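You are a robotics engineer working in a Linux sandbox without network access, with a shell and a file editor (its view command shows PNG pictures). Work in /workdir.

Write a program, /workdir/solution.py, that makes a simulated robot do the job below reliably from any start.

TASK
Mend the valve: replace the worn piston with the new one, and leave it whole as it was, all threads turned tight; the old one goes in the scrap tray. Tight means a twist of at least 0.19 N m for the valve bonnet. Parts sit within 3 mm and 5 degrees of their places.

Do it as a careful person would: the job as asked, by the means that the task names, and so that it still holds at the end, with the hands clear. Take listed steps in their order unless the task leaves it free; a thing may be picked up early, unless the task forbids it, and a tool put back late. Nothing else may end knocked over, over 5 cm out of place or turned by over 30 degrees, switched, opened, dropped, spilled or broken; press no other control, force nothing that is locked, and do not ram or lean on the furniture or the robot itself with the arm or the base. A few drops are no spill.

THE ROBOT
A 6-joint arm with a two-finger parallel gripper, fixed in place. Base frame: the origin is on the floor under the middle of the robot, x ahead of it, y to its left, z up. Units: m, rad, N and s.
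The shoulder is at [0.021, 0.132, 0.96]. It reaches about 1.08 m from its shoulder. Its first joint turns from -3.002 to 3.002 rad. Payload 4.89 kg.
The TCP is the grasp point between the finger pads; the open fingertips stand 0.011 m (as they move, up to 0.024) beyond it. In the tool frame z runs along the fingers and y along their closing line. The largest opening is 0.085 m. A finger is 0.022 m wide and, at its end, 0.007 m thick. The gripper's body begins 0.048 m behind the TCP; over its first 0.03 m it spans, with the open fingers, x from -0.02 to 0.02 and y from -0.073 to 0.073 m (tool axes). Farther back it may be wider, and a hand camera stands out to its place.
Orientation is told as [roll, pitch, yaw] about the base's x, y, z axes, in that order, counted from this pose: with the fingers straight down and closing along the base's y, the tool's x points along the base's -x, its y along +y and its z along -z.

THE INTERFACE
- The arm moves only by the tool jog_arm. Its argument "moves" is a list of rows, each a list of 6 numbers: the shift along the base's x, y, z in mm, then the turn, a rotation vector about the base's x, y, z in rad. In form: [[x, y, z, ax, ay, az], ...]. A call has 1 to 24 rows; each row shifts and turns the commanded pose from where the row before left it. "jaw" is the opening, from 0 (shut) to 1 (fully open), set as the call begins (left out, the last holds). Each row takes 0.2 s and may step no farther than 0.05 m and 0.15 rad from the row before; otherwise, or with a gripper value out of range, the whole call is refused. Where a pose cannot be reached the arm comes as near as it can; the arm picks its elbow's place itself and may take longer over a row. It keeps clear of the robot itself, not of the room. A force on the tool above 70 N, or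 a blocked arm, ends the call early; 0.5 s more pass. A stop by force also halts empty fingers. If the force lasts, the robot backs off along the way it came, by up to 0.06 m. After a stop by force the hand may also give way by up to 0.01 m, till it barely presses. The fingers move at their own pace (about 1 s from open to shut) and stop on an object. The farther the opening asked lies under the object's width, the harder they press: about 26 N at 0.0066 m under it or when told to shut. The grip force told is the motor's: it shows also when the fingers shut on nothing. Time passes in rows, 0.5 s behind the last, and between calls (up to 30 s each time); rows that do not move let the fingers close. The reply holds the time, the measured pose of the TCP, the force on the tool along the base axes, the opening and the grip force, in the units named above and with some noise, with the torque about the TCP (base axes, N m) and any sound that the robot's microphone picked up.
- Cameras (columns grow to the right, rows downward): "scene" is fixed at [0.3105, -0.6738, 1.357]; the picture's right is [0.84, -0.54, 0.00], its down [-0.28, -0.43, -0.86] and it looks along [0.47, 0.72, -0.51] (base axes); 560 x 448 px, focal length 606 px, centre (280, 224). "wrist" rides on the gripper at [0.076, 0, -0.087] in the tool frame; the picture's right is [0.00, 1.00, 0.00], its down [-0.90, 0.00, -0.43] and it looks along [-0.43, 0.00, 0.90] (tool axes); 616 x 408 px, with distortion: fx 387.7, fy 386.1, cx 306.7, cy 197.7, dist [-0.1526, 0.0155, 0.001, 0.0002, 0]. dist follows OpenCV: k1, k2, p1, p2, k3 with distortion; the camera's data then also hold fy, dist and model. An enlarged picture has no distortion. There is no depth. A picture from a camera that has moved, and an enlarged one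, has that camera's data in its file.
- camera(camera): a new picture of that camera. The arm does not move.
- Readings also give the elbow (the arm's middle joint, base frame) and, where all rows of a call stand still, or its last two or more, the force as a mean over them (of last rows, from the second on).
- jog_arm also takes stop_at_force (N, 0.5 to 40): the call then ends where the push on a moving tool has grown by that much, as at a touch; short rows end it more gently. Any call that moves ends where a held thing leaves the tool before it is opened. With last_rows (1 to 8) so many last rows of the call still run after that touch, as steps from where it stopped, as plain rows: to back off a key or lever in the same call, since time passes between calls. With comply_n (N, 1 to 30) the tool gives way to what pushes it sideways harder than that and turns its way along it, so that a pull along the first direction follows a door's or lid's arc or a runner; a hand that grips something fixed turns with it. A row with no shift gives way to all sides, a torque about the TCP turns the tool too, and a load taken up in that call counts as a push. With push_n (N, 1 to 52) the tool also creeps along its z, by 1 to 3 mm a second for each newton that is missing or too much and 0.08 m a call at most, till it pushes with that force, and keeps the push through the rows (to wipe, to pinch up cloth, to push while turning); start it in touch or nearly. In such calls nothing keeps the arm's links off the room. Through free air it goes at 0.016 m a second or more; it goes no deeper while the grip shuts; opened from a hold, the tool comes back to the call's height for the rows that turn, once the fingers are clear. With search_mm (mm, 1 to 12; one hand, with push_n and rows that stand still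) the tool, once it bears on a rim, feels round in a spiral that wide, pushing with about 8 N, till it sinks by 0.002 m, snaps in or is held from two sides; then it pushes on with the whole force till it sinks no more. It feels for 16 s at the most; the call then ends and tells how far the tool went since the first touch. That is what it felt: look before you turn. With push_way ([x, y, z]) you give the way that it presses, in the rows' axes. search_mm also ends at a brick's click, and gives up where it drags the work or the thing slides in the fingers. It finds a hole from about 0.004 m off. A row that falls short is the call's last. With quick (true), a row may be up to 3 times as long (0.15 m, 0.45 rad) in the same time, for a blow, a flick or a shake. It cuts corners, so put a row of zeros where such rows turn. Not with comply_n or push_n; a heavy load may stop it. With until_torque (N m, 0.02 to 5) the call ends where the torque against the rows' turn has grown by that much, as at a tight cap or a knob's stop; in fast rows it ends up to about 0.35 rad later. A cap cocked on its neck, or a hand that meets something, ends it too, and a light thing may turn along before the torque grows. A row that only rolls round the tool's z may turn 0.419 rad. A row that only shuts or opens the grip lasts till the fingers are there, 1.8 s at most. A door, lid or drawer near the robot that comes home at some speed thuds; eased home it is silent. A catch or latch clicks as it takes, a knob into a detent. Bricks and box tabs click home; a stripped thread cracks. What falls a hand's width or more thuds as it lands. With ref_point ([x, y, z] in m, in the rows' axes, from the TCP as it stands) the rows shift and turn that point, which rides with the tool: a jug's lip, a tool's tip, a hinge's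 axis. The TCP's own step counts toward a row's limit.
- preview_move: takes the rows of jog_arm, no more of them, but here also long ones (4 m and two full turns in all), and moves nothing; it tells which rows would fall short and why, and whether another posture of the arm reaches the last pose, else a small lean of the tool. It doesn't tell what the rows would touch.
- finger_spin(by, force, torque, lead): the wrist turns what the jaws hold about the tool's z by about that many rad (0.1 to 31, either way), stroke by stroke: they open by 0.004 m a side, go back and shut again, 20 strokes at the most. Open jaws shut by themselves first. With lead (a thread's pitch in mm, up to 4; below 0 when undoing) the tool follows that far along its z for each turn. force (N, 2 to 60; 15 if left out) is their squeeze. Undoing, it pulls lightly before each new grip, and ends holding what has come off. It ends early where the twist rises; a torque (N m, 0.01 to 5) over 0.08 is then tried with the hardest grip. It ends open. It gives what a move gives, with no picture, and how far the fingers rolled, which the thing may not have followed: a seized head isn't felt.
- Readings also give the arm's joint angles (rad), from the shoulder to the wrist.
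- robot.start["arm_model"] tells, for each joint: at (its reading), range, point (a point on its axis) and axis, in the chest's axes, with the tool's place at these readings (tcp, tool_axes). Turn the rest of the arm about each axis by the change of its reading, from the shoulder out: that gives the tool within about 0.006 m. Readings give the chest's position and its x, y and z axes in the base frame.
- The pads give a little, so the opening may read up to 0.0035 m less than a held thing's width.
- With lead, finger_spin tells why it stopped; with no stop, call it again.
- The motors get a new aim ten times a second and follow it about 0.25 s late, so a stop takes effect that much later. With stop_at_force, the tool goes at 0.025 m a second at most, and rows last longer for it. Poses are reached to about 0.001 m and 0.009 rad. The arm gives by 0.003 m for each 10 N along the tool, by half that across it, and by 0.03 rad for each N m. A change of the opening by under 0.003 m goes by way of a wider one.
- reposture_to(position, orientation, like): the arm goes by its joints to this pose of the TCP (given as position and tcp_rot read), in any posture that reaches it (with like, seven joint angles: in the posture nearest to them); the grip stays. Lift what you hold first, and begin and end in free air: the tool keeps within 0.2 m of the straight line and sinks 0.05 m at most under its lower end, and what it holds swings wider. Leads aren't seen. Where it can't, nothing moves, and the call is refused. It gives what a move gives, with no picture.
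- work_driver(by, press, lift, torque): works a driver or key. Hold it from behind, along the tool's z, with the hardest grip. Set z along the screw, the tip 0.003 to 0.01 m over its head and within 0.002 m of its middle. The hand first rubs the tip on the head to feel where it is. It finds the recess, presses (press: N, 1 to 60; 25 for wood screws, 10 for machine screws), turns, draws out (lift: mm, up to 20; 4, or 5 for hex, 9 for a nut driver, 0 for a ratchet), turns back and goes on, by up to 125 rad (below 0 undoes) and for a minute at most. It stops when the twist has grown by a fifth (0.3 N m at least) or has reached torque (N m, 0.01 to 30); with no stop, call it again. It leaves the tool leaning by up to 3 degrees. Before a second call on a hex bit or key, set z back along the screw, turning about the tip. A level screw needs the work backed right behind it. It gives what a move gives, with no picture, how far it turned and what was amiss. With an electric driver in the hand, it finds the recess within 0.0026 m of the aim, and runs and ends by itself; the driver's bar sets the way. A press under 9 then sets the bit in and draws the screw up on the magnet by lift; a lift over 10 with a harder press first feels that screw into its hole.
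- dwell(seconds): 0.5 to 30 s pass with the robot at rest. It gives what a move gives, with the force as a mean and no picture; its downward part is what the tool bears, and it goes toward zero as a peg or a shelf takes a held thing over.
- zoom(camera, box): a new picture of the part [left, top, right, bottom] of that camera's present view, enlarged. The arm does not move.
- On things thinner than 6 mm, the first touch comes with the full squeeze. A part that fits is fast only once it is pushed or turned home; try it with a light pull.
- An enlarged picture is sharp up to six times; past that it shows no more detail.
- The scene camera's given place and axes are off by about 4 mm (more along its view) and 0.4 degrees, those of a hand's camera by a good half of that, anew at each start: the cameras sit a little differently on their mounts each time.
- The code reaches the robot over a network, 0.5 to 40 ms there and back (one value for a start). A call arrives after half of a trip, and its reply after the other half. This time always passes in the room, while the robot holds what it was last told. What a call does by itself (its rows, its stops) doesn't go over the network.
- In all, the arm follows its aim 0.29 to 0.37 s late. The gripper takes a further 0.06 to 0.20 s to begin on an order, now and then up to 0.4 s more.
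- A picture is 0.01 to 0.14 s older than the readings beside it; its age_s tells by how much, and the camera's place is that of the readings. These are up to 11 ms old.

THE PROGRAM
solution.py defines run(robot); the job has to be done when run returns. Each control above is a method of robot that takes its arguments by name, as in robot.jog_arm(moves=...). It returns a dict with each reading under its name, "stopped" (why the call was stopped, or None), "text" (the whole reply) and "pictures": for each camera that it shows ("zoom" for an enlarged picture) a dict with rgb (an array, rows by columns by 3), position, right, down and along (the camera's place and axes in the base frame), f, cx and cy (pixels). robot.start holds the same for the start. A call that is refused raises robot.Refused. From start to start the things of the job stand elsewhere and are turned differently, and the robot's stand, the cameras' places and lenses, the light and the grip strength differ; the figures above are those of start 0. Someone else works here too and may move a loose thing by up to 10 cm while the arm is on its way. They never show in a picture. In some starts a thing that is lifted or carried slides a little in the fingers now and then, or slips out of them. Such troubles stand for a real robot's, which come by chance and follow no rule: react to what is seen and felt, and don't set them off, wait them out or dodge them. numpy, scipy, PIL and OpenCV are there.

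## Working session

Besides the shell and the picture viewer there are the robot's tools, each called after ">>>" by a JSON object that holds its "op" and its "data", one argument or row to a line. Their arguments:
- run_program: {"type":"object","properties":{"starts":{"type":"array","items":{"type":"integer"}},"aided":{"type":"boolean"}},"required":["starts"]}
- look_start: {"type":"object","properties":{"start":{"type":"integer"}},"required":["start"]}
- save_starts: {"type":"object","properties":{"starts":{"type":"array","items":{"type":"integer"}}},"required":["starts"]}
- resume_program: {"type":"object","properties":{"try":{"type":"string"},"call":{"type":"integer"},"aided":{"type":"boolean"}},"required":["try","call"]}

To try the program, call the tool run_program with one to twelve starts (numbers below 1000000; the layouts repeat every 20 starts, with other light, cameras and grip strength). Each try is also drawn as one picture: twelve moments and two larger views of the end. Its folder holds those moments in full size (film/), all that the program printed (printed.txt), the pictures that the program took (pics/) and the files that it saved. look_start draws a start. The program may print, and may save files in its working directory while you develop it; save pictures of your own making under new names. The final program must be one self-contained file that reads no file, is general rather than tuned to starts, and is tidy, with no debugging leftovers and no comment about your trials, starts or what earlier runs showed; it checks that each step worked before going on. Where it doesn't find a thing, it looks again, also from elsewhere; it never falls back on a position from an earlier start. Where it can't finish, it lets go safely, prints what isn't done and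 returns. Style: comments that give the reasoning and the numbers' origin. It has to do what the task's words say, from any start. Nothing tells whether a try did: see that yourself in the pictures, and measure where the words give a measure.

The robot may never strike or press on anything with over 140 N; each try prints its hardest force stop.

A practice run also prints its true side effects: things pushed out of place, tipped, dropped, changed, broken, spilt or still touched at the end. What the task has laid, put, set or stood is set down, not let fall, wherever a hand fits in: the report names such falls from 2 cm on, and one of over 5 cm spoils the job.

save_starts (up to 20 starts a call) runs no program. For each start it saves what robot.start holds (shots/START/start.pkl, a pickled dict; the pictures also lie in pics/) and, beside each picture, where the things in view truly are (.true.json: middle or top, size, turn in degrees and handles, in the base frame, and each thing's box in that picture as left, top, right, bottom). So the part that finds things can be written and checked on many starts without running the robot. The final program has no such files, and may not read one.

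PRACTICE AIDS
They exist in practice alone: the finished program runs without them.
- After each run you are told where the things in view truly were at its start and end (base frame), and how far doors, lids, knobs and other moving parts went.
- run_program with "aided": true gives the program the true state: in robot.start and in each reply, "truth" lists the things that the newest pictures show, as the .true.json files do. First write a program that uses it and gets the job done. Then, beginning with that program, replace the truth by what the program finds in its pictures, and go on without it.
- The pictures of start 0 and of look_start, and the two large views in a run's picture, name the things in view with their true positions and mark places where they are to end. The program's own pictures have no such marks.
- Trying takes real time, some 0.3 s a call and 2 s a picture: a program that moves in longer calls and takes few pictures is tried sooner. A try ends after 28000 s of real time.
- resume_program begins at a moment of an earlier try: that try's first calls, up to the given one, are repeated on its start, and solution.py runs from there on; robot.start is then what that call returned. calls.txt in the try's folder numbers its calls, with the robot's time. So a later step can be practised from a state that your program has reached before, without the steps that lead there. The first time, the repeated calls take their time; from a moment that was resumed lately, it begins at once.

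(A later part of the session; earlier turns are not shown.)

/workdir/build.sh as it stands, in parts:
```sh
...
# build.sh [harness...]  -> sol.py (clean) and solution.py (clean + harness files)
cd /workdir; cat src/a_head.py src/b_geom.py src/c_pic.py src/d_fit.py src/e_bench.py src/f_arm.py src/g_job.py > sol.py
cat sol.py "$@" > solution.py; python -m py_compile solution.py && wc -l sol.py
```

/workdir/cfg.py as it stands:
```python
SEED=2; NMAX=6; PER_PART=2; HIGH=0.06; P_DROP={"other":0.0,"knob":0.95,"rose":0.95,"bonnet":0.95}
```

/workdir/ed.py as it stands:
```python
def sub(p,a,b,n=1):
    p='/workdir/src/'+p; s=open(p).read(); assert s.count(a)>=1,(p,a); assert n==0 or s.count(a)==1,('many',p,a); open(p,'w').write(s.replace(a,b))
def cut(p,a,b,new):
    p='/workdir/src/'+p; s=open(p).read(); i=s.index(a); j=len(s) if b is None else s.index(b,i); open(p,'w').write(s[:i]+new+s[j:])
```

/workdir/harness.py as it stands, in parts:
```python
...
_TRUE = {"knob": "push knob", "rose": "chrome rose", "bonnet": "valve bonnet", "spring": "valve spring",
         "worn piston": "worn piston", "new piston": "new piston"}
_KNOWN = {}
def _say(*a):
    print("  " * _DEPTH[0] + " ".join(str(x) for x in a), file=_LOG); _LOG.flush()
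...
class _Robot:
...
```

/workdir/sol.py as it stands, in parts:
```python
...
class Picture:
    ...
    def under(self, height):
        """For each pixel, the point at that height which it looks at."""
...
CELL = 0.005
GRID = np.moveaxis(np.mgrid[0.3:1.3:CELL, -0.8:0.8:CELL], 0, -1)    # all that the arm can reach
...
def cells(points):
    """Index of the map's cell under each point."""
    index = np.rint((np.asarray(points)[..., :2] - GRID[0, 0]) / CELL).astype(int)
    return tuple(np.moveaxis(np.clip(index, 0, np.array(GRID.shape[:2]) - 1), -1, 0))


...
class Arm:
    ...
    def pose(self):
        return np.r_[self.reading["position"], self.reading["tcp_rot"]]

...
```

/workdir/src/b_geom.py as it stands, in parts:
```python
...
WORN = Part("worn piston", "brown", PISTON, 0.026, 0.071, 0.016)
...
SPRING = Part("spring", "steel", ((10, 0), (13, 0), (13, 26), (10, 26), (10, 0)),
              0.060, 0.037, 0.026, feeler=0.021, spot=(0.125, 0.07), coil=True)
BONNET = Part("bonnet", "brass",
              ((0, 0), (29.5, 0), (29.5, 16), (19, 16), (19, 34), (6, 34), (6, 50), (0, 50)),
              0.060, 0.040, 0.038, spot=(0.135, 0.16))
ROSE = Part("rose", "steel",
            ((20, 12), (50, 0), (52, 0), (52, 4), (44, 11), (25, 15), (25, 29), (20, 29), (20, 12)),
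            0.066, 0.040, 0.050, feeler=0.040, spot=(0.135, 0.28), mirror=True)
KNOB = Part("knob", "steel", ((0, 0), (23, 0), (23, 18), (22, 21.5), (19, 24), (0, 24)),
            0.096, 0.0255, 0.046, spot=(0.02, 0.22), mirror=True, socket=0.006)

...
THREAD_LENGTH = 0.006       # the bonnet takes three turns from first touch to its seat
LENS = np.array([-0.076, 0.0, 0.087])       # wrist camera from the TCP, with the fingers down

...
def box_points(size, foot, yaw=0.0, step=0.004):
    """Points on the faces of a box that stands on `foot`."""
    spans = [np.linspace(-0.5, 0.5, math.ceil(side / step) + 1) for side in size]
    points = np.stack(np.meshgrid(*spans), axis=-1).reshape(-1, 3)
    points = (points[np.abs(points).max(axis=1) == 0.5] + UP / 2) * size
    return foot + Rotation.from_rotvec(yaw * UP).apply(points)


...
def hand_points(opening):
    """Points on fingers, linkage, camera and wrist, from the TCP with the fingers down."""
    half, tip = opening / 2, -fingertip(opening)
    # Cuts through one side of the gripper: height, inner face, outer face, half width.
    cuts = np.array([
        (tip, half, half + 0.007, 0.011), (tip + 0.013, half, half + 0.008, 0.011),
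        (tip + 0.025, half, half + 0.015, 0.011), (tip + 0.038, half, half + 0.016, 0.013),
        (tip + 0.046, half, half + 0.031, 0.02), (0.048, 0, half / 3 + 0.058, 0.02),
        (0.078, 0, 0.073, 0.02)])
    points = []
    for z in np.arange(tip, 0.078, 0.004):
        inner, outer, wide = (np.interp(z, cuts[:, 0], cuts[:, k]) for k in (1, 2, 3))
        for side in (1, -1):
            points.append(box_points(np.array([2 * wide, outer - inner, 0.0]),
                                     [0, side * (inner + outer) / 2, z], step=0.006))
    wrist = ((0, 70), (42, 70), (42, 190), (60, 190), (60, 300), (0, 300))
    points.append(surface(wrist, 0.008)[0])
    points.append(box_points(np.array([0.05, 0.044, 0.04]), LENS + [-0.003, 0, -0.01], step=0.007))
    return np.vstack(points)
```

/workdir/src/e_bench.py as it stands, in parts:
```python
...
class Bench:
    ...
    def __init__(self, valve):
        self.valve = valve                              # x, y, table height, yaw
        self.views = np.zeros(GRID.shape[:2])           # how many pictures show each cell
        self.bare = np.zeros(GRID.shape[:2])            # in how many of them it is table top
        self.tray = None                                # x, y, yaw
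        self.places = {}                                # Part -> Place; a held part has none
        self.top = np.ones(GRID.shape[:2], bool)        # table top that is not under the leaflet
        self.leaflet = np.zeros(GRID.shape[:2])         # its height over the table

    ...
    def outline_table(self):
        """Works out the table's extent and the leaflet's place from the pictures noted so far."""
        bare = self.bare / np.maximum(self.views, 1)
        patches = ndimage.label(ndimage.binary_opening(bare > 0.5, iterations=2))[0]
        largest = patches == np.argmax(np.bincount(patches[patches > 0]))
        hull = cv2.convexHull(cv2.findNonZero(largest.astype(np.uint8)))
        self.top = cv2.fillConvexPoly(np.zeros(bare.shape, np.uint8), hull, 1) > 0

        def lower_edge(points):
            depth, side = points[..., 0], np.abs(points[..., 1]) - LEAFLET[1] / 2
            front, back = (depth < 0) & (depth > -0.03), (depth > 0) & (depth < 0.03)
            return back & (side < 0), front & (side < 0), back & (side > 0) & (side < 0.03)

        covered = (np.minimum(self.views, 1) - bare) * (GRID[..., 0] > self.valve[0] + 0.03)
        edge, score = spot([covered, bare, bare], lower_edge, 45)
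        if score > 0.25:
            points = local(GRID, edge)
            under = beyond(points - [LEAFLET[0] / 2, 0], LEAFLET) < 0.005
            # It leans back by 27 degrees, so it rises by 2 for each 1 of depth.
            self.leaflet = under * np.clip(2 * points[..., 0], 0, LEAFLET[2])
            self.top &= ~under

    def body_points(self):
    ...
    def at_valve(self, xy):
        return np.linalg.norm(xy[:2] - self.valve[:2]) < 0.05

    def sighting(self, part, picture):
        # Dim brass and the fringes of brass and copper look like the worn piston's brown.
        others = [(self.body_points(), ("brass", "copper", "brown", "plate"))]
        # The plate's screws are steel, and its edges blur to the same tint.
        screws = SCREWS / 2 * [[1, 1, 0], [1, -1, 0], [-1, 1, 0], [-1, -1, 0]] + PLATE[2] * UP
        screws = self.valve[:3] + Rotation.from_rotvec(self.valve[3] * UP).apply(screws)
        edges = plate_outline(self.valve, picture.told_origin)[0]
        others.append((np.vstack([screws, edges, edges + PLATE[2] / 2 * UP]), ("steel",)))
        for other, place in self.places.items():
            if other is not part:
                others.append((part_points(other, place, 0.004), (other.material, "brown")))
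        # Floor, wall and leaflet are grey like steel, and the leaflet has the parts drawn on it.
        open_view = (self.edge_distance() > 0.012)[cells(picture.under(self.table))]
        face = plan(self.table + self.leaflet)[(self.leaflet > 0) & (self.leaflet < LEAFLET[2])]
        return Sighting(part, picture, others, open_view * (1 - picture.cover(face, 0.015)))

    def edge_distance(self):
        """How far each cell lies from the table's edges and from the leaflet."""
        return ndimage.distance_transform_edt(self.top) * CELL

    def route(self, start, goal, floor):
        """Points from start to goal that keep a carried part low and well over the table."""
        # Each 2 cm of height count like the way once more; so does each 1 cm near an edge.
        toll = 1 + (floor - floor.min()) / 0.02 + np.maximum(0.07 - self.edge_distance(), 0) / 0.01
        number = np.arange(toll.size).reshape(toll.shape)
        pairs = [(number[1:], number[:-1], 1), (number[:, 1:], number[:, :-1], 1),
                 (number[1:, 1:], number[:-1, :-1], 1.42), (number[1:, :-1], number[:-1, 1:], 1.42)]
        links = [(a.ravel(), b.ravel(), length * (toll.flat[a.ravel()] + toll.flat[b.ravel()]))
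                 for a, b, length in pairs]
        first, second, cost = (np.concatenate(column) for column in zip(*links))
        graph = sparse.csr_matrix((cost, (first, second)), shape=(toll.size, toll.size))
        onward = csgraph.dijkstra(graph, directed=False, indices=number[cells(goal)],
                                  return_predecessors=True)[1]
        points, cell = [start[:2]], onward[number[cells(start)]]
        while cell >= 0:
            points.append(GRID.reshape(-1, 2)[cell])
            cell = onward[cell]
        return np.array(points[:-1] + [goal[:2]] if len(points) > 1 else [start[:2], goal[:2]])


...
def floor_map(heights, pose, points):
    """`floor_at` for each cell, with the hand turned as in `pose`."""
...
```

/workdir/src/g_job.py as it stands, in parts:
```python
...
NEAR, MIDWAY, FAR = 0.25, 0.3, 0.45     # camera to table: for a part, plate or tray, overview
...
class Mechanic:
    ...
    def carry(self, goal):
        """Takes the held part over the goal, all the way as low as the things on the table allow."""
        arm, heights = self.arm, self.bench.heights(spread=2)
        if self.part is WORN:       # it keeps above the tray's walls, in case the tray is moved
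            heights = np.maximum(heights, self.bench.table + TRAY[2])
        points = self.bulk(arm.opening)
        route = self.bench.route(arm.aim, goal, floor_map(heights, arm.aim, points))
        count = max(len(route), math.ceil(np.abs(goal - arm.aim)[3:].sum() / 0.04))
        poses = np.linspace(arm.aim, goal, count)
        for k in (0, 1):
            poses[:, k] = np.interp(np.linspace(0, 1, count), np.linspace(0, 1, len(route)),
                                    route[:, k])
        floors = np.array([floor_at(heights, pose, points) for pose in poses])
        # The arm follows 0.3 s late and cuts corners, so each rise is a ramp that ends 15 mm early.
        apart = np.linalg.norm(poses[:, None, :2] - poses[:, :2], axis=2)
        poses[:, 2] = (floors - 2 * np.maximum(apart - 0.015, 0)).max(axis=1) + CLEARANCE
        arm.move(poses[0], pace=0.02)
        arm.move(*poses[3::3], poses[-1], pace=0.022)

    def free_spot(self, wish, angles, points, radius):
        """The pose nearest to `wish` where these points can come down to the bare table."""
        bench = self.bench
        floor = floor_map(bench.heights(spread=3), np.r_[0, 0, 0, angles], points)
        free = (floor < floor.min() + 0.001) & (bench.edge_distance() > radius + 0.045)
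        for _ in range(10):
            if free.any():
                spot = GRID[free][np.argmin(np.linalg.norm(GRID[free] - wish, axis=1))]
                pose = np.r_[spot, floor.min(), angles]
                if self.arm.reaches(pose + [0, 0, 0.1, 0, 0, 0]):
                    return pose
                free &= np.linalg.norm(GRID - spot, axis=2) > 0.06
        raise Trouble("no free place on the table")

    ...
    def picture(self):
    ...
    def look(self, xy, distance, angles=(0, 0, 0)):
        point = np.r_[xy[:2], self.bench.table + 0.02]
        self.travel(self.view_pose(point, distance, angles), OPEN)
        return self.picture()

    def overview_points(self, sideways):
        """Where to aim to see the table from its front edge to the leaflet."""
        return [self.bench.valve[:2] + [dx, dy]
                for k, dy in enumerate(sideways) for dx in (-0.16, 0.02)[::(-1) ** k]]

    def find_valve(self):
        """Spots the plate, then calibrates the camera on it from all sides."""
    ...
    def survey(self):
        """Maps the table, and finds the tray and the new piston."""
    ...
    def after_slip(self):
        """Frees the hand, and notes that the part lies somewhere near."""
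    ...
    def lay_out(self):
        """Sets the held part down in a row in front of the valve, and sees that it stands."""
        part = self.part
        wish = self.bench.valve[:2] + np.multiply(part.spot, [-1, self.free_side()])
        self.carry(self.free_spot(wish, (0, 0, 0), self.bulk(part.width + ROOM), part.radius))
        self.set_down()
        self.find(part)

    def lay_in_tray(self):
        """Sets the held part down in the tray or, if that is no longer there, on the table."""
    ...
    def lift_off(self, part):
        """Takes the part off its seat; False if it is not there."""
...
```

```bash
cd /workdir && python - <<'E'
from ed import *
sub('b_geom.py','''    points.append(box_points(np.array([0.05, 0.044, 0.04]), LENS''','''    points.append(box_points(np.array([0.035, 0.05, 0.065]), [0.052, 0, 0.095], step=0.007))  # plug
    points.append(box_points(np.array([0.05, 0.044, 0.04]), LENS''')
sub('b_geom.py','''linkage, camera and wrist''','''linkage, wrist and camera''')
sub('b_geom.py','''LENS = np''','''REACH = 0.96                # from the robot's middle, with the fingers down (asked of preview_move)
LENS = np''')
sub('e_bench.py','''self.top = np.ones(GRID.shape[:2], bool)        # table top that is not under the leaflet''','''self.top = np.ones(GRID.shape[:2], bool)        # the table's extent''')
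sub('e_bench.py','''            self.top &= ~under
''','')
sub('e_bench.py','''        open_view = (self.edge_distance() > 0.012)[cells(picture.under(self.table))]''','''        open_view = (self.room() > 0.012)[cells(picture.under(self.table))]''')
cut('e_bench.py','''    def edge_distance(self):''','''        number = np''','''    def room(self):
        """How far each cell lies from the table's edges and from the leaflet."""
        return ndimage.distance_transform_edt(self.top & (self.leaflet == 0)) * CELL

    def route(self, start, goal, floor, rolls):
        """Points from start to goal on which a part that slips is least likely to be lost."""
        # Each 2 cm of height count like the way once more; so does each 1 cm near an edge.
        fall = (floor - floor.min()) / 0.02
        if rolls:   # it glances off the valve outward: behind it is the leaflet, in front the floor
            outward = GRID - self.valve[:2]
            fall *= 2 - np.cos(np.arctan2(outward[..., 1], outward[..., 0]))
        edge = np.maximum(0.07 - ndimage.distance_transform_edt(self.top) * CELL, 0) / 0.01
        toll = 1 + fall + edge + 100 * (np.linalg.norm(GRID, axis=2) > REACH)
''')
sub('g_job.py','''        route = self.bench.route(arm.aim, goal, floor_map(heights, arm.aim, points))''','''        route = self.bench.route(arm.aim, goal, floor_map(heights, arm.aim, points),
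                                 rolls=self.part is not ROSE)''')
sub('g_job.py','bench.edge_distance()','bench.room()')
sub('b_geom.py','spot=(0.125, 0.07)','spot=(0.0, 0.17)')
sub('b_geom.py','spot=(0.135, 0.16)','spot=(0.0, 0.27)')
sub('b_geom.py','spot=(0.135, 0.28)','spot=(0.135, 0.1)')
sub('b_geom.py','spot=(0.02, 0.22)','spot=(0.09, 0.25)')
E
cat > droptest.py <<'E'
# drop each rolling part once from high up, leave it, and report where all ended
def run(robot):
    m = Mechanic(_Robot(robot)); done = []
    try:
        m.find_valve(); m.survey(); b = m.bench
        if FRONT:
            r0 = b.route; b.route = lambda s, g, f, rolls: r0(s, g, f, False)
        for part in (KNOB, ROSE, BONNET, SPRING, WORN):
            try:
                if not m.lift_off(part): break
                if FRONT: object.__setattr__(part, "spot", (0.135, 0.16 if part is not ROSE else 0.3))
                if part is WORN: m.lay_in_tray()
                else: m.lay_out()
            except Slipped:
                done.append((part, m.arm.pose[:3] - b.valve[:3])); m.after_slip(); b.places.pop(part, None)
                m.look(b.valve[:2], FAR); t = _KNOWN.get(_TRUE[part.name])
                if t is not None and part is not WORN and b.at_valve(np.array(t["centre"])) and t["centre"][2] > 0.78:
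                    _KNOWN.clear(); m.look(b.valve[:2], MIDWAY); t = _KNOWN.get(_TRUE[part.name])
                    if t is not None and b.at_valve(np.array(t["centre"])) and t["centre"][2] > 0.78: break
    except Trouble as e: _say("TROUBLE", e)
    _KNOWN.clear()
    for p in m.overview_points((-0.45, -0.1, 0.2, 0.45)): m.look(p, FAR)
    for part, at in done:
        t = _KNOWN.get(_TRUE[part.name])
        _say("RESULT", part.name, np.round(at, 3), None if t is None else (np.round(np.array(t["centre"]) - b.valve[:3], 3).tolist(), t["tilt"], "room %.3f" % b.room()[cells(np.array(t["centre"]))]))
    _pickle.dump(dict(pics=_PICS, bench={k: v for k, v in vars(b).items() if k not in ("places", "route")}), open("log.pkl", "wb"))
E
echo 'SEED=3; NMAX=6; PER_PART=1; HIGH=0.05; FRONT=False; P_DROP={"other":1.0,"rose":0.0}' > cfg.py; ./build.sh harness.py cfg.py inject.py droptest.py
```

```text
1456 sol.py
```

>>> {"op": "run_program", "data": {
  "starts": [0,1,2,3,4,5,6,7,9,10,14,19],
  "aided": true
}}

```text
start 0: the program ran to its end; ended at 187 s after 133 calls; force stops 0; side effects: none; picture: runs/023_start0/film.png
truly, at the start (base frame, m): new piston middle [0.694, -0.01, 0.771], turned 69.0 degrees; chrome rose middle [0.79, 0.1, 0.821], turned -90.0 degrees; push knob middle [0.79, 0.1, 0.848], turned -90.0 degrees; scrap top [0.782, -0.239, 0.744], turned -145.0 degrees
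truly, at the end (base frame, m): new piston middle [0.694, -0.01, 0.771], turned 69.0 degrees; chrome rose middle [0.655, 0.2, 0.754], turned -90.0 degrees; valve bonnet middle [0.79, 0.1, 0.831], turned -136.0 degrees; push knob middle [0.91, 0.171, 0.752], turned 103.0 degrees; scrap top [0.782, -0.239, 0.744], turned -145.0 degrees
the knob slipped
the bonnet slipped

start 1: the program ran to its end; ended at 92 s after 80 calls; force stops 0; side effects: none; picture: runs/023_start1/film.png
truly, at the start (base frame, m): new piston middle [0.73, -0.154, 0.771], turned 53.0 degrees; chrome rose middle [0.84, 0.0, 0.821], turned -90.0 degrees; push knob middle [0.84, 0.0, 0.848], turned -90.0 degrees; scrap top [0.906, -0.233, 0.744], turned -79.0 degrees
truly, at the end (base frame, m): new piston middle [0.73, -0.154, 0.771], turned 53.0 degrees; chrome rose middle [0.84, 0.0, 0.821], turned -90.0 degrees; push knob middle [0.84, 0.0, 0.849], turned -90.0 degrees; scrap top [0.906, -0.233, 0.744], turned -79.0 degrees
the knob slipped

start 2: the program ran to its end; ended at 185 s after 136 calls; force stops 0; side effects: none; picture: runs/023_start2/film.png
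truly, at the start (base frame, m): new piston middle [0.619, -0.257, 0.771], turned -77.0 degrees; chrome rose middle [0.79, -0.1, 0.821], turned -90.0 degrees; push knob middle [0.79, -0.1, 0.848], turned -90.0 degrees; scrap top [0.799, -0.346, 0.744], turned -92.0 degrees
truly, at the end (base frame, m): new piston middle [0.619, -0.257, 0.771], turned -77.0 degrees; chrome rose middle [0.655, 0.0, 0.754], turned -90.0 degrees; valve bonnet middle [0.79, -0.1, 0.831], turned -136.0 degrees; push knob middle [0.871, -0.097, 0.752], turned -90.0 degrees; scrap top [0.799, -0.346, 0.744], turned -92.0 degrees
the knob slipped
the bonnet slipped

start 3: the program ran to its end; ended at 89 s after 78 calls; force stops 0; side effects: none; picture: runs/023_start3/film.png
truly, at the start (base frame, m): new piston middle [0.55, -0.158, 0.771], turned 104.0 degrees; chrome rose middle [0.74, -0.05, 0.821], turned -90.0 degrees; push knob middle [0.74, -0.05, 0.848], turned -90.0 degrees; scrap top [0.703, -0.313, 0.744], turned -55.0 degrees
truly, at the end (base frame, m): new piston middle [0.55, -0.158, 0.771], turned 104.0 degrees; chrome rose middle [0.74, -0.05, 0.821], turned -90.0 degrees; push knob middle [0.74, -0.05, 0.849], turned -86.0 degrees; scrap top [0.703, -0.313, 0.744], turned -55.0 degrees
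the knob slipped

start 4: the program ran to its end; ended at 241 s after 164 calls; force stops 0; side effects: none; picture: runs/023_start4/film.png
truly, at the start (base frame, m): new piston middle [0.593, -0.254, 0.771], turned 83.0 degrees; chrome rose middle [0.74, -0.05, 0.821], turned -90.0 degrees; push knob middle [0.74, -0.05, 0.848], turned -90.0 degrees; scrap top [0.792, -0.329, 0.744], turned 91.0 degrees
truly, at the end (base frame, m): new piston middle [0.593, -0.254, 0.771], turned 83.0 degrees; valve spring middle [0.945, -0.002, 0.753], turned 117.0 degrees; chrome rose middle [0.605, 0.051, 0.754], turned -90.0 degrees; valve bonnet middle [0.798, -0.042, 0.781], turned -123.0 degrees; push knob middle [0.826, -0.046, 0.752], turned -86.0 degrees; worn piston middle [0.855, -0.099, 0.761], turned -91.0 degrees; scrap top [0.792, -0.329, 0.744], turned 91.0 degrees
the knob slipped
the bonnet slipped
the spring slipped
the worn piston slipped

start 5: the program ran to its end; ended at 91 s after 77 calls; force stops 0; side effects: none; picture: runs/023_start5/film.png
truly, at the start (base frame, m): new piston middle [0.623, -0.25, 0.771], turned 89.0 degrees; chrome rose middle [0.74, 0.05, 0.821], turned -90.0 degrees; push knob middle [0.74, 0.05, 0.848], turned -90.0 degrees; scrap top [0.747, -0.2, 0.744], turned -72.0 degrees
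truly, at the end (base frame, m): new piston middle [0.623, -0.25, 0.771], turned 89.0 degrees; chrome rose middle [0.74, 0.05, 0.821], turned -90.0 degrees; push knob middle [0.74, 0.05, 0.849], turned -90.0 degrees; scrap top [0.747, -0.2, 0.744], turned -72.0 degrees
the knob slipped

start 6: the program ran to its end; ended at 234 s after 164 calls; force stops 0; side effects: none; picture: runs/023_start6/film.png
truly, at the start (base frame, m): new piston middle [0.781, -0.023, 0.771], turned -118.0 degrees; chrome rose middle [0.89, 0.05, 0.821], turned -90.0 degrees; push knob middle [0.89, 0.05, 0.848], turned -90.0 degrees; scrap top [0.853, -0.173, 0.744], turned -96.0 degrees
truly, at the end (base frame, m): new piston middle [0.781, -0.023, 0.771], turned -118.0 degrees; valve spring middle [0.984, 0.05, 0.753], turned -107.0 degrees; chrome rose middle [0.755, 0.15, 0.754], turned -90.0 degrees; valve bonnet middle [0.984, 0.151, 0.777], turned -131.0 degrees; push knob middle [0.965, 0.147, 0.756], turned -88.0 degrees; worn piston middle [0.988, 0.005, 0.761], turned -87.0 degrees; scrap top [0.853, -0.173, 0.744], turned -96.0 degrees
the knob slipped
the bonnet slipped
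the spring slipped
the worn piston slipped

start 7: the program ran to its end; ended at 236 s after 170 calls; force stops 0; side effects: none; picture: runs/023_start7/film.png
truly, at the start (base frame, m): new piston middle [0.677, -0.068, 0.771], turned -36.0 degrees; chrome rose middle [0.79, -0.1, 0.821], turned -90.0 degrees; push knob middle [0.79, -0.1, 0.848], turned -90.0 degrees; scrap top [0.896, -0.342, 0.744], turned -77.0 degrees
truly, at the end (base frame, m): new piston middle [0.677, -0.068, 0.771], turned -36.0 degrees; valve spring middle [1.232, -0.458, 0.752], turned -37.0 degrees; chrome rose middle [0.644, 0.021, 0.754], turned -90.0 degrees; valve bonnet middle [0.856, -0.064, 0.781], turned -119.0 degrees; push knob middle [0.877, -0.072, 0.752], turned -104.0 degrees; worn piston middle [0.877, -0.111, 0.766], turned -57.0 degrees; scrap top [0.896, -0.342, 0.744], turned -77.0 degrees
the knob slipped
the bonnet slipped
the spring slipped
the worn piston slipped

start 9: the program ran to its end; ended at 188 s after 137 calls; force stops 0; side effects: none; picture: runs/023_start9/film.png
truly, at the start (base frame, m): new piston middle [0.659, -0.201, 0.771], turned -56.0 degrees; chrome rose middle [0.84, -0.05, 0.821], turned -90.0 degrees; push knob middle [0.84, -0.05, 0.848], turned -90.0 degrees; scrap top [0.854, -0.364, 0.744], turned -79.0 degrees
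truly, at the end (base frame, m): new piston middle [0.659, -0.201, 0.771], turned -56.0 degrees; chrome rose middle [0.706, 0.05, 0.754], turned -90.0 degrees; valve bonnet middle [0.84, -0.05, 0.831], turned -138.0 degrees; push knob middle [0.921, 0.004, 0.752], turned -114.0 degrees; scrap top [0.854, -0.364, 0.744], turned -79.0 degrees
the knob slipped
the bonnet slipped

start 10: the program ran to its end; ended at 225 s after 168 calls; force stops 0; side effects: none; picture: runs/023_start10/film.png
truly, at the start (base frame, m): new piston middle [0.523, -0.107, 0.771], turned -158.0 degrees; chrome rose middle [0.69, 0.0, 0.821], turned -90.0 degrees; push knob middle [0.69, 0.0, 0.848], turned -90.0 degrees; scrap top [0.644, -0.262, 0.744], turned 128.0 degrees
truly, at the end (base frame, m): new piston middle [0.523, -0.107, 0.771], turned -158.0 degrees; valve spring middle [0.725, 0.074, 0.761], turned -20.0 degrees; chrome rose middle [0.555, 0.099, 0.754], turned -90.0 degrees; valve bonnet middle [0.776, 0.016, 0.76], turned -128.0 degrees; push knob middle [0.808, -0.087, 0.763], turned 86.0 degrees; worn piston middle [0.802, -0.043, 0.761], turned -85.0 degrees; scrap top [0.644, -0.262, 0.744], turned 128.0 degrees
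the knob slipped
the bonnet slipped
the spring slipped
the worn piston slipped

start 14: the program ran to its end; ended at 94 s after 83 calls; force stops 0; side effects: none; picture: runs/023_start14/film.png
truly, at the start (base frame, m): new piston middle [0.562, -0.167, 0.771], turned -105.0 degrees; chrome rose middle [0.74, 0.05, 0.821], turned -90.0 degrees; push knob middle [0.74, 0.05, 0.848], turned -90.0 degrees; scrap top [0.89, -0.204, 0.744], turned -76.0 degrees
truly, at the end (base frame, m): new piston middle [0.562, -0.167, 0.771], turned -105.0 degrees; chrome rose middle [0.74, 0.05, 0.821], turned -90.0 degrees; push knob middle [0.74, 0.05, 0.849], turned -90.0 degrees
the knob slipped

start 19: the program ran to its end; ended at 182 s after 139 calls; force stops 0; side effects: none; picture: runs/023_start19/film.png
truly, at the start (base frame, m): new piston middle [0.72, -0.186, 0.771], turned -8.0 degrees; chrome rose middle [0.89, -0.1, 0.821], turned -90.0 degrees; push knob middle [0.89, -0.1, 0.848], turned -90.0 degrees; scrap top [0.829, -0.344, 0.744], turned -58.0 degrees
truly, at the end (base frame, m): new piston middle [0.72, -0.186, 0.771], turned -8.0 degrees; chrome rose middle [0.757, -0.001, 0.754], turned -90.0 degrees; valve bonnet middle [0.899, -0.099, 0.833], turned -139.0 degrees; push knob middle [0.992, -0.056, 0.752], turned -3.0 degrees; scrap top [0.829, -0.344, 0.744], turned -58.0 degrees
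the knob slipped
the bonnet slipped
```

```bash
cd /workdir; grep "RESULT\|TROUBLE" runs/023_*/exp.txt | sed 's/runs.023_start//; s/.exp.txt:RESULT//; s/  */ /g' | sort -k2,2 -s
```

```text
0 bonnet [0.03 0.001 0.138] ([-0.0, -0.0, 0.09], 0, 'room 0.155')
10 bonnet [0.029 0. 0.139] ([0.085, 0.016, 0.019], 129, 'room 0.050')
19 bonnet [0.031 0.003 0.139] ([0.009, 0.001, 0.092], 19, 'room 0.135')
2 bonnet [0.029 0.005 0.137] ([-0.0, 0.0, 0.09], 0, 'room 0.140')
4 bonnet [0.074 0.001 0.126] ([0.058, 0.008, 0.04], 81, 'room 0.175')
6 bonnet [0.05 0.115 0.105] ([0.094, 0.101, 0.036], 36, 'room 0.060')
7 bonnet [0.065 0.059 0.103] ([0.066, 0.036, 0.04], 20, 'room 0.052')
9 bonnet [0.03 0.001 0.138] ([-0.0, 0.0, 0.09], 0, 'room 0.113')
0 knob [0.089 0.005 0.114] ([0.12, 0.071, 0.011], 0, 'room 0.035')
1 knob [0.03 0.002 0.147] ([-0.001, 0.0, 0.109], 0, 'room 0.202')
10 knob [0.059 0.001 0.137] ([0.117, -0.087, 0.022], 83, 'room 0.010')
14 knob [0.028 0.001 0.148] ([-0.0, 0.0, 0.108], 0, 'room 0.144')
19 knob [0.067 0.079 0.102] ([0.102, 0.044, 0.011], 180, 'room 0.040')
2 knob [0.09 0.02 0.097] ([0.081, 0.003, 0.011], 0, 'room 0.060')
3 knob [0.029 0. 0.148] ([-0.0, -0.0, 0.108], 0, 'room 0.110')
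4 knob [0.09 0.021 0.097] ([0.086, 0.004, 0.011], 0, 'room 0.150')
5 knob [0.029 0.001 0.147] ([-0.0, 0.0, 0.108], 0, 'room 0.211')
6 knob [0.05 0.125 0.091] ([0.075, 0.097, 0.015], 11, 'room 0.080')
7 knob [0.067 0.019 0.125] ([0.087, 0.028, 0.011], 180, 'room 0.032')
9 knob [0.086 0.048 0.1 ] ([0.081, 0.054, 0.011], 0, 'room 0.040')
10 spring [0.068 0.007 0.103] ([0.034, 0.074, 0.02], 90, 'room 0.100')
4 spring [0.045 0.001 0.134] ([0.205, 0.048, 0.012], 90, 'room 0.030')
6 spring [0.045 0.001 0.133] ([0.094, 0.0, 0.012], 0, 'room 0.070')
7 spring [0.045 0.001 0.134] ([0.442, -0.358, 0.011], 90, 'room 0.020')
10 worn piston [ 0.054 -0.061 0.128] ([0.111, -0.043, 0.02], 90, 'room 0.020')
4 worn piston [ 0.054 -0.059 0.131] ([0.115, -0.049, 0.02], 90, 'room 0.120')
6 worn piston [ 0.055 -0.059 0.128] ([0.098, -0.045, 0.02], 90, 'room 0.070')
7 worn piston [ 0.06 -0.059 0.124] ([0.087, -0.011, 0.025], 77, 'room 0.021')
```

```bash
cd /workdir && wc -l src/*.py && cat cfg.py && ls runs | tail -3 && grep -n "def route" -A22 src/e_bench.py && grep -n "def sighting" -A22 src/e_bench.py
```

```text
   31 src/a_head.py
  158 src/b_geom.py
  252 src/c_pic.py
  180 src/d_fit.py
  143 src/e_bench.py
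  130 src/f_arm.py
  562 src/g_job.py
 1456 total
SEED=3; NMAX=6; PER_PART=1; HIGH=0.05; FRONT=False; P_DROP={"other":1.0,"rose":0.0}
023_start6
023_start7
023_start9
101:    def route(self, start, goal, floor, rolls):
102-        """Points from start to goal on which a part that slips is least likely to be lost."""
103-        # Each 2 cm of height count like the way once more; so does each 1 cm near an edge.
104-        fall = (floor - floor.min()) / 0.02
105-        if rolls:   # it glances off the valve outward: behind it is the leaflet, in front the floor
106-            outward = GRID - self.valve[:2]
107-            fall *= 2 - np.cos(np.arctan2(outward[..., 1], outward[..., 0]))
108-        edge = np.maximum(0.07 - ndimage.distance_transform_edt(self.top) * CELL, 0) / 0.01
109-        toll = 1 + fall + edge + 100 * (np.linalg.norm(GRID, axis=2) > REACH)
110-        number = np.arange(toll.size).reshape(toll.shape)
111-        pairs = [(number[1:], number[:-1], 1), (number[:, 1:], number[:, :-1], 1),
112-                 (number[1:, 1:], number[:-1, :-1], 1.42), (number[1:, :-1], number[:-1, 1:], 1.42)]
113-        links = [(a.ravel(), b.ravel(), length * (toll.flat[a.ravel()] + toll.flat[b.ravel()]))
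114-                 for a, b, length in pairs]
115-        first, second, cost = (np.concatenate(column) for column in zip(*links))
116-        graph = sparse.csr_matrix((cost, (first, second)), shape=(toll.size, toll.size))
117-        onward = csgraph.dijkstra(graph, directed=False, indices=number[cells(goal)],
118-                                  return_predecessors=True)[1]
119-        points, cell = [start[:2]], onward[number[cells(start)]]
120-        while cell >= 0:
121-            points.append(GRID.reshape(-1, 2)[cell])
122-            cell = onward[cell]
123-        return np.array(points[:-1] + [goal[:2]] if len(points) > 1 else [start[:2], goal[:2]])
81:    def sighting(self, part, picture):
82-        # Dim brass and the fringes of brass and copper look like the worn piston's brown.
83-        others = [(self.body_points(), ("brass", "copper", "brown", "plate"))]
84-        # The plate's screws are steel, and its edges blur to the same tint.
85-        screws = SCREWS / 2 * [[1, 1, 0], [1, -1, 0], [-1, 1, 0], [-1, -1, 0]] + PLATE[2] * UP
86-        screws = self.valve[:3] + Rotation.from_rotvec(self.valve[3] * UP).apply(screws)
87-        edges = plate_outline(self.valve, picture.told_origin)[0]
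88-        others.append((np.vstack([screws, edges, edges + PLATE[2] / 2 * UP]), ("steel",)))
89-        for other, place in self.places.items():
90-            if other is not part:
91-                others.append((part_points(other, place, 0.004), (other.material, "brown")))
92-        # Floor, wall and leaflet are grey like steel, and the leaflet has the parts drawn on it.
93-        open_view = (self.room() > 0.012)[cells(picture.under(self.table))]
94-        face = plan(self.table + self.leaflet)[(self.leaflet > 0) & (self.leaflet < LEAFLET[2])]
95-        return Sighting(part, picture, others, open_view * (1 - picture.cover(face, 0.015)))
96-
97-    def room(self):
98-        """How far each cell lies from the table's edges and from the leaflet."""
99-        return ndimage.distance_transform_edt(self.top & (self.leaflet == 0)) * CELL
100-
101-    def route(self, start, goal, floor, rolls):
102-        """Points from start to goal on which a part that slips is least likely to be lost."""
103-        # Each 2 cm of height count like the way once more; so does each 1 cm near an edge.
```

```bash
cd /workdir && ls && wc -l src/*.py && cat build.sh && cat src/a_head.py src/b_geom.py
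```

```text
__pycache__
aided.py
b1.txt
bench.py
bm.py
brk.py
build.sh
cases.pkl
cases.py
cfg.py
data.py
dev.py
drops.sh
droptest.py
ed.py
exp.py
g1.py
harness.py
inject.py
last.sh
lg.sh
mont.py
nat.py
pics
runs
shots
showlog.py
sol.py
solution.py
src
start0
t1.py
t10.py
t11.py
t2.py
t3.py
t4.py
t5.py
t6.py
t7.py
t8.py
t9.py
v
vis.py
   31 src/a_head.py
  158 src/b_geom.py
  252 src/c_pic.py
  180 src/d_fit.py
  143 src/e_bench.py
  130 src/f_arm.py
  562 src/g_job.py
 1456 total
#!/bin/bash
# build.sh [harness...]  -> sol.py (clean) and solution.py (clean + harness files)
cd /workdir; cat src/a_head.py src/b_geom.py src/c_pic.py src/d_fit.py src/e_bench.py src/f_arm.py src/g_job.py > sol.py
cat sol.py "$@" > solution.py; python -m py_compile solution.py && wc -l sol.py
"""Mend the flush valve: take it apart, swap the worn piston for the new one, rebuild it.

The order is the one on the leaflet beside the valve: piston, spring, bonnet, rose, knob, and the
reverse for taking apart.  The wrist camera is first calibrated on the valve's base plate.  Every
loose part is looked at before it is gripped, and every fitted part is felt for its height.

Units are m, rad, N and s, in the base frame, unless a name or comment says mm.  A hand pose is
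(x, y, z, roll, pitch, yaw), as the robot reports it.
"""
import contextlib
import functools
import itertools
import math
from dataclasses import dataclass

import cv2
import numpy as np
from scipy import ndimage, optimize, sparse
from scipy.sparse import csgraph
from scipy.spatial import KDTree
from scipy.spatial.transform import Rotation

UP = np.array([0.0, 0.0, 1.0])


class Trouble(Exception):
    """The job cannot go on; the text says why."""


class Slipped(Exception):
    """The part that the fingers held is gone."""


# --------------------------------------------------------------------------------------- shapes

NOMINAL_TABLE = 0.74                            # first guess; the plate fit measures the height
PLATE = np.array([0.1103, 0.2205, 0.0064])      # the valve's base plate, across and along the pipe
SCREWS = np.array([0.09, 0.2, 0.0])             # the rectangle of its four screw heads
PIPE = np.array([0.04, 0.2, 0.055])             # box round the pipe, its nuts and its brackets
BODY = ((0, 0), (30, 0), (30, 60), (26, 60), (26, 71), (0, 71))     # valve body, as Part.profile
TRAY = np.array([0.15, 0.11, 0.035])
TRAY_FLOOR = 0.004
LEAFLET = np.array([0.3, 0.42, 0.27])           # depth with its prop, width and height


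@dataclass(frozen=True, eq=False)
class Part:
    """A round part of the valve.  The sizes are measured on the parts themselves."""

    name: str
    material: str
    profile: tuple          # (radius, height) in mm, from the foot outward, up, and inward
    seat: float             # height of its foot over the table when it is home
    grip: float             # TCP over the foot: the pads then clear the next wider step
    width: float            # diameter between the pads
    feeler: float = 0.0     # opening at which the fingertips land on its top
    spot: tuple = (0.13, 0.1)   # where to lay it out: this far in front of and beside the valve
    mirror: bool = False    # polished: it shows the table wherever it reflects downward
    socket: float = 0.0     # radius of the dark hole in its foot
    coil: bool = False      # wound from wire: half see-through, and alike at both ends

    @property
    def height(self):
        return max(z for _, z in self.profile) / 1000

    @property
    def radius(self):
        return max(r for r, _ in self.profile) / 1000


PISTON = ((0, 0), (18, 0), (21, 4), (21, 34), (8, 34), (8, 62), (0, 62))
WORN = Part("worn piston", "brown", PISTON, 0.026, 0.071, 0.016)
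NEW = Part("new piston", "blue", PISTON, 0.026, 0.071, 0.016)
SPRING = Part("spring", "steel", ((10, 0), (13, 0), (13, 26), (10, 26), (10, 0)),
              0.060, 0.037, 0.026, feeler=0.021, spot=(0.0, 0.17), coil=True)
BONNET = Part("bonnet", "brass",
              ((0, 0), (29.5, 0), (29.5, 16), (19, 16), (19, 34), (6, 34), (6, 50), (0, 50)),
              0.060, 0.040, 0.038, spot=(0.0, 0.27))
ROSE = Part("rose", "steel",
            ((20, 12), (50, 0), (52, 0), (52, 4), (44, 11), (25, 15), (25, 29), (20, 29), (20, 12)),
            0.066, 0.040, 0.050, feeler=0.040, spot=(0.135, 0.1), mirror=True)
KNOB = Part("knob", "steel", ((0, 0), (23, 0), (23, 18), (22, 21.5), (19, 24), (0, 24)),
            0.096, 0.0255, 0.046, spot=(0.09, 0.25), mirror=True, socket=0.006)

THREAD_PITCH = 0.002
THREAD_LENGTH = 0.006       # the bonnet takes three turns from first touch to its seat
REACH = 0.96                # from the robot's middle, with the fingers down (asked of preview_move)
LENS = np.array([-0.076, 0.0, 0.087])       # wrist camera from the TCP, with the fingers down


@dataclass
class Place:
    """Where a part is: the middle of its bounding cylinder, and the way from foot to top."""

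    centre: np.ndarray
    axis: np.ndarray

    @property
    def upright(self):
        return self.axis[2] > math.cos(0.3)


def standing(part, foot):
    return Place(np.asarray(foot) + part.height / 2 * UP, UP)


def axis_from(tilt, heading):
    return Rotation.from_euler("yz", [tilt, heading]).apply(UP)


def turn_to(axis):
    """A rotation matrix that takes the vertical to `axis`."""
    tilt, heading = math.acos(np.clip(axis[2], -1, 1)), math.atan2(axis[1], axis[0])
    return Rotation.from_euler("zyz", [-heading, tilt, heading]).as_matrix()


def attitude(pose):
    return Rotation.from_euler("xyz", pose[3:])


@functools.cache
def surface(profile, step):
    """Points about `step` apart on a turned profile, with their normals and areas."""
    points, normals, areas = [], [], []
    for start, end in itertools.pairwise(np.array(profile) / 1000):
        length = np.linalg.norm(end - start)
        run, rise = (end - start) / length
        rings = math.ceil(length / step)
        for ring in range(rings):
            r, z = start + (end - start) * (ring + 0.5) / rings
            count = max(6, math.ceil(2 * math.pi * r / step))
            angles = (np.arange(count) + ring / 2) * 2 * math.pi / count
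            outward = np.c_[np.cos(angles), np.sin(angles), np.zeros(count)]
            points.append(r * outward + z * UP)
            normals.append(rise * outward - run * UP)
            areas.append(np.full(count, 2 * math.pi * r * length / rings / count))
    return np.vstack(points), np.vstack(normals), np.concatenate(areas)


@functools.cache
def rims(part, step):
    """Points on the circles that show as lines: the profile's corners, or a coil's turns."""
    circles = [(1000 * part.radius, z) for z in range(1, 26, 4)] if part.coil else part.profile
    points = []
    for r, z in set(circles):
        angles = np.arange(0, 2 * math.pi, 1000 * step / max(r, 1e-9))[:None if r else 0]
        points.append(np.c_[r * np.cos(angles), r * np.sin(angles), np.full(len(angles), z)])
    return np.vstack(points) / 1000


def part_points(part, place, step=0.003):
    points = surface(part.profile, step)[0] - part.height / 2 * UP
    return place.centre + points @ turn_to(place.axis).T


def box_points(size, foot, yaw=0.0, step=0.004):
    """Points on the faces of a box that stands on `foot`."""
    spans = [np.linspace(-0.5, 0.5, math.ceil(side / step) + 1) for side in size]
    points = np.stack(np.meshgrid(*spans), axis=-1).reshape(-1, 3)
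    points = (points[np.abs(points).max(axis=1) == 0.5] + UP / 2) * size
    return foot + Rotation.from_rotvec(yaw * UP).apply(points)


def fingertip(opening):
    """How far the fingertips stand beyond the TCP: they swing on links 57 mm long."""
    return math.sqrt(0.0571 ** 2 - (opening / 2 - 0.005) ** 2) - 0.033


@functools.cache
def hand_points(opening):
    """Points on fingers, linkage, wrist and camera, from the TCP with the fingers down."""
    half, tip = opening / 2, -fingertip(opening)
    # Cuts through one side of the gripper: height, inner face, outer face, half width.
    cuts = np.array([
        (tip, half, half + 0.007, 0.011), (tip + 0.013, half, half + 0.008, 0.011),
        (tip + 0.025, half, half + 0.015, 0.011), (tip + 0.038, half, half + 0.016, 0.013),
        (tip + 0.046, half, half + 0.031, 0.02), (0.048, 0, half / 3 + 0.058, 0.02),
        (0.078, 0, 0.073, 0.02)])
    points = []
    for z in np.arange(tip, 0.078, 0.004):
        inner, outer, wide = (np.interp(z, cuts[:, 0], cuts[:, k]) for k in (1, 2, 3))
        for side in (1, -1):
            points.append(box_points(np.array([2 * wide, outer - inner, 0.0]),
                                     [0, side * (inner + outer) / 2, z], step=0.006))
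    wrist = ((0, 70), (42, 70), (42, 190), (60, 190), (60, 300), (0, 300))
    points.append(surface(wrist, 0.008)[0])
    points.append(box_points(np.array([0.035, 0.05, 0.065]), [0.052, 0, 0.095], step=0.007))  # plug
    points.append(box_points(np.array([0.05, 0.044, 0.04]), LENS + [-0.003, 0, -0.01], step=0.007))
    return np.vstack(points)
```

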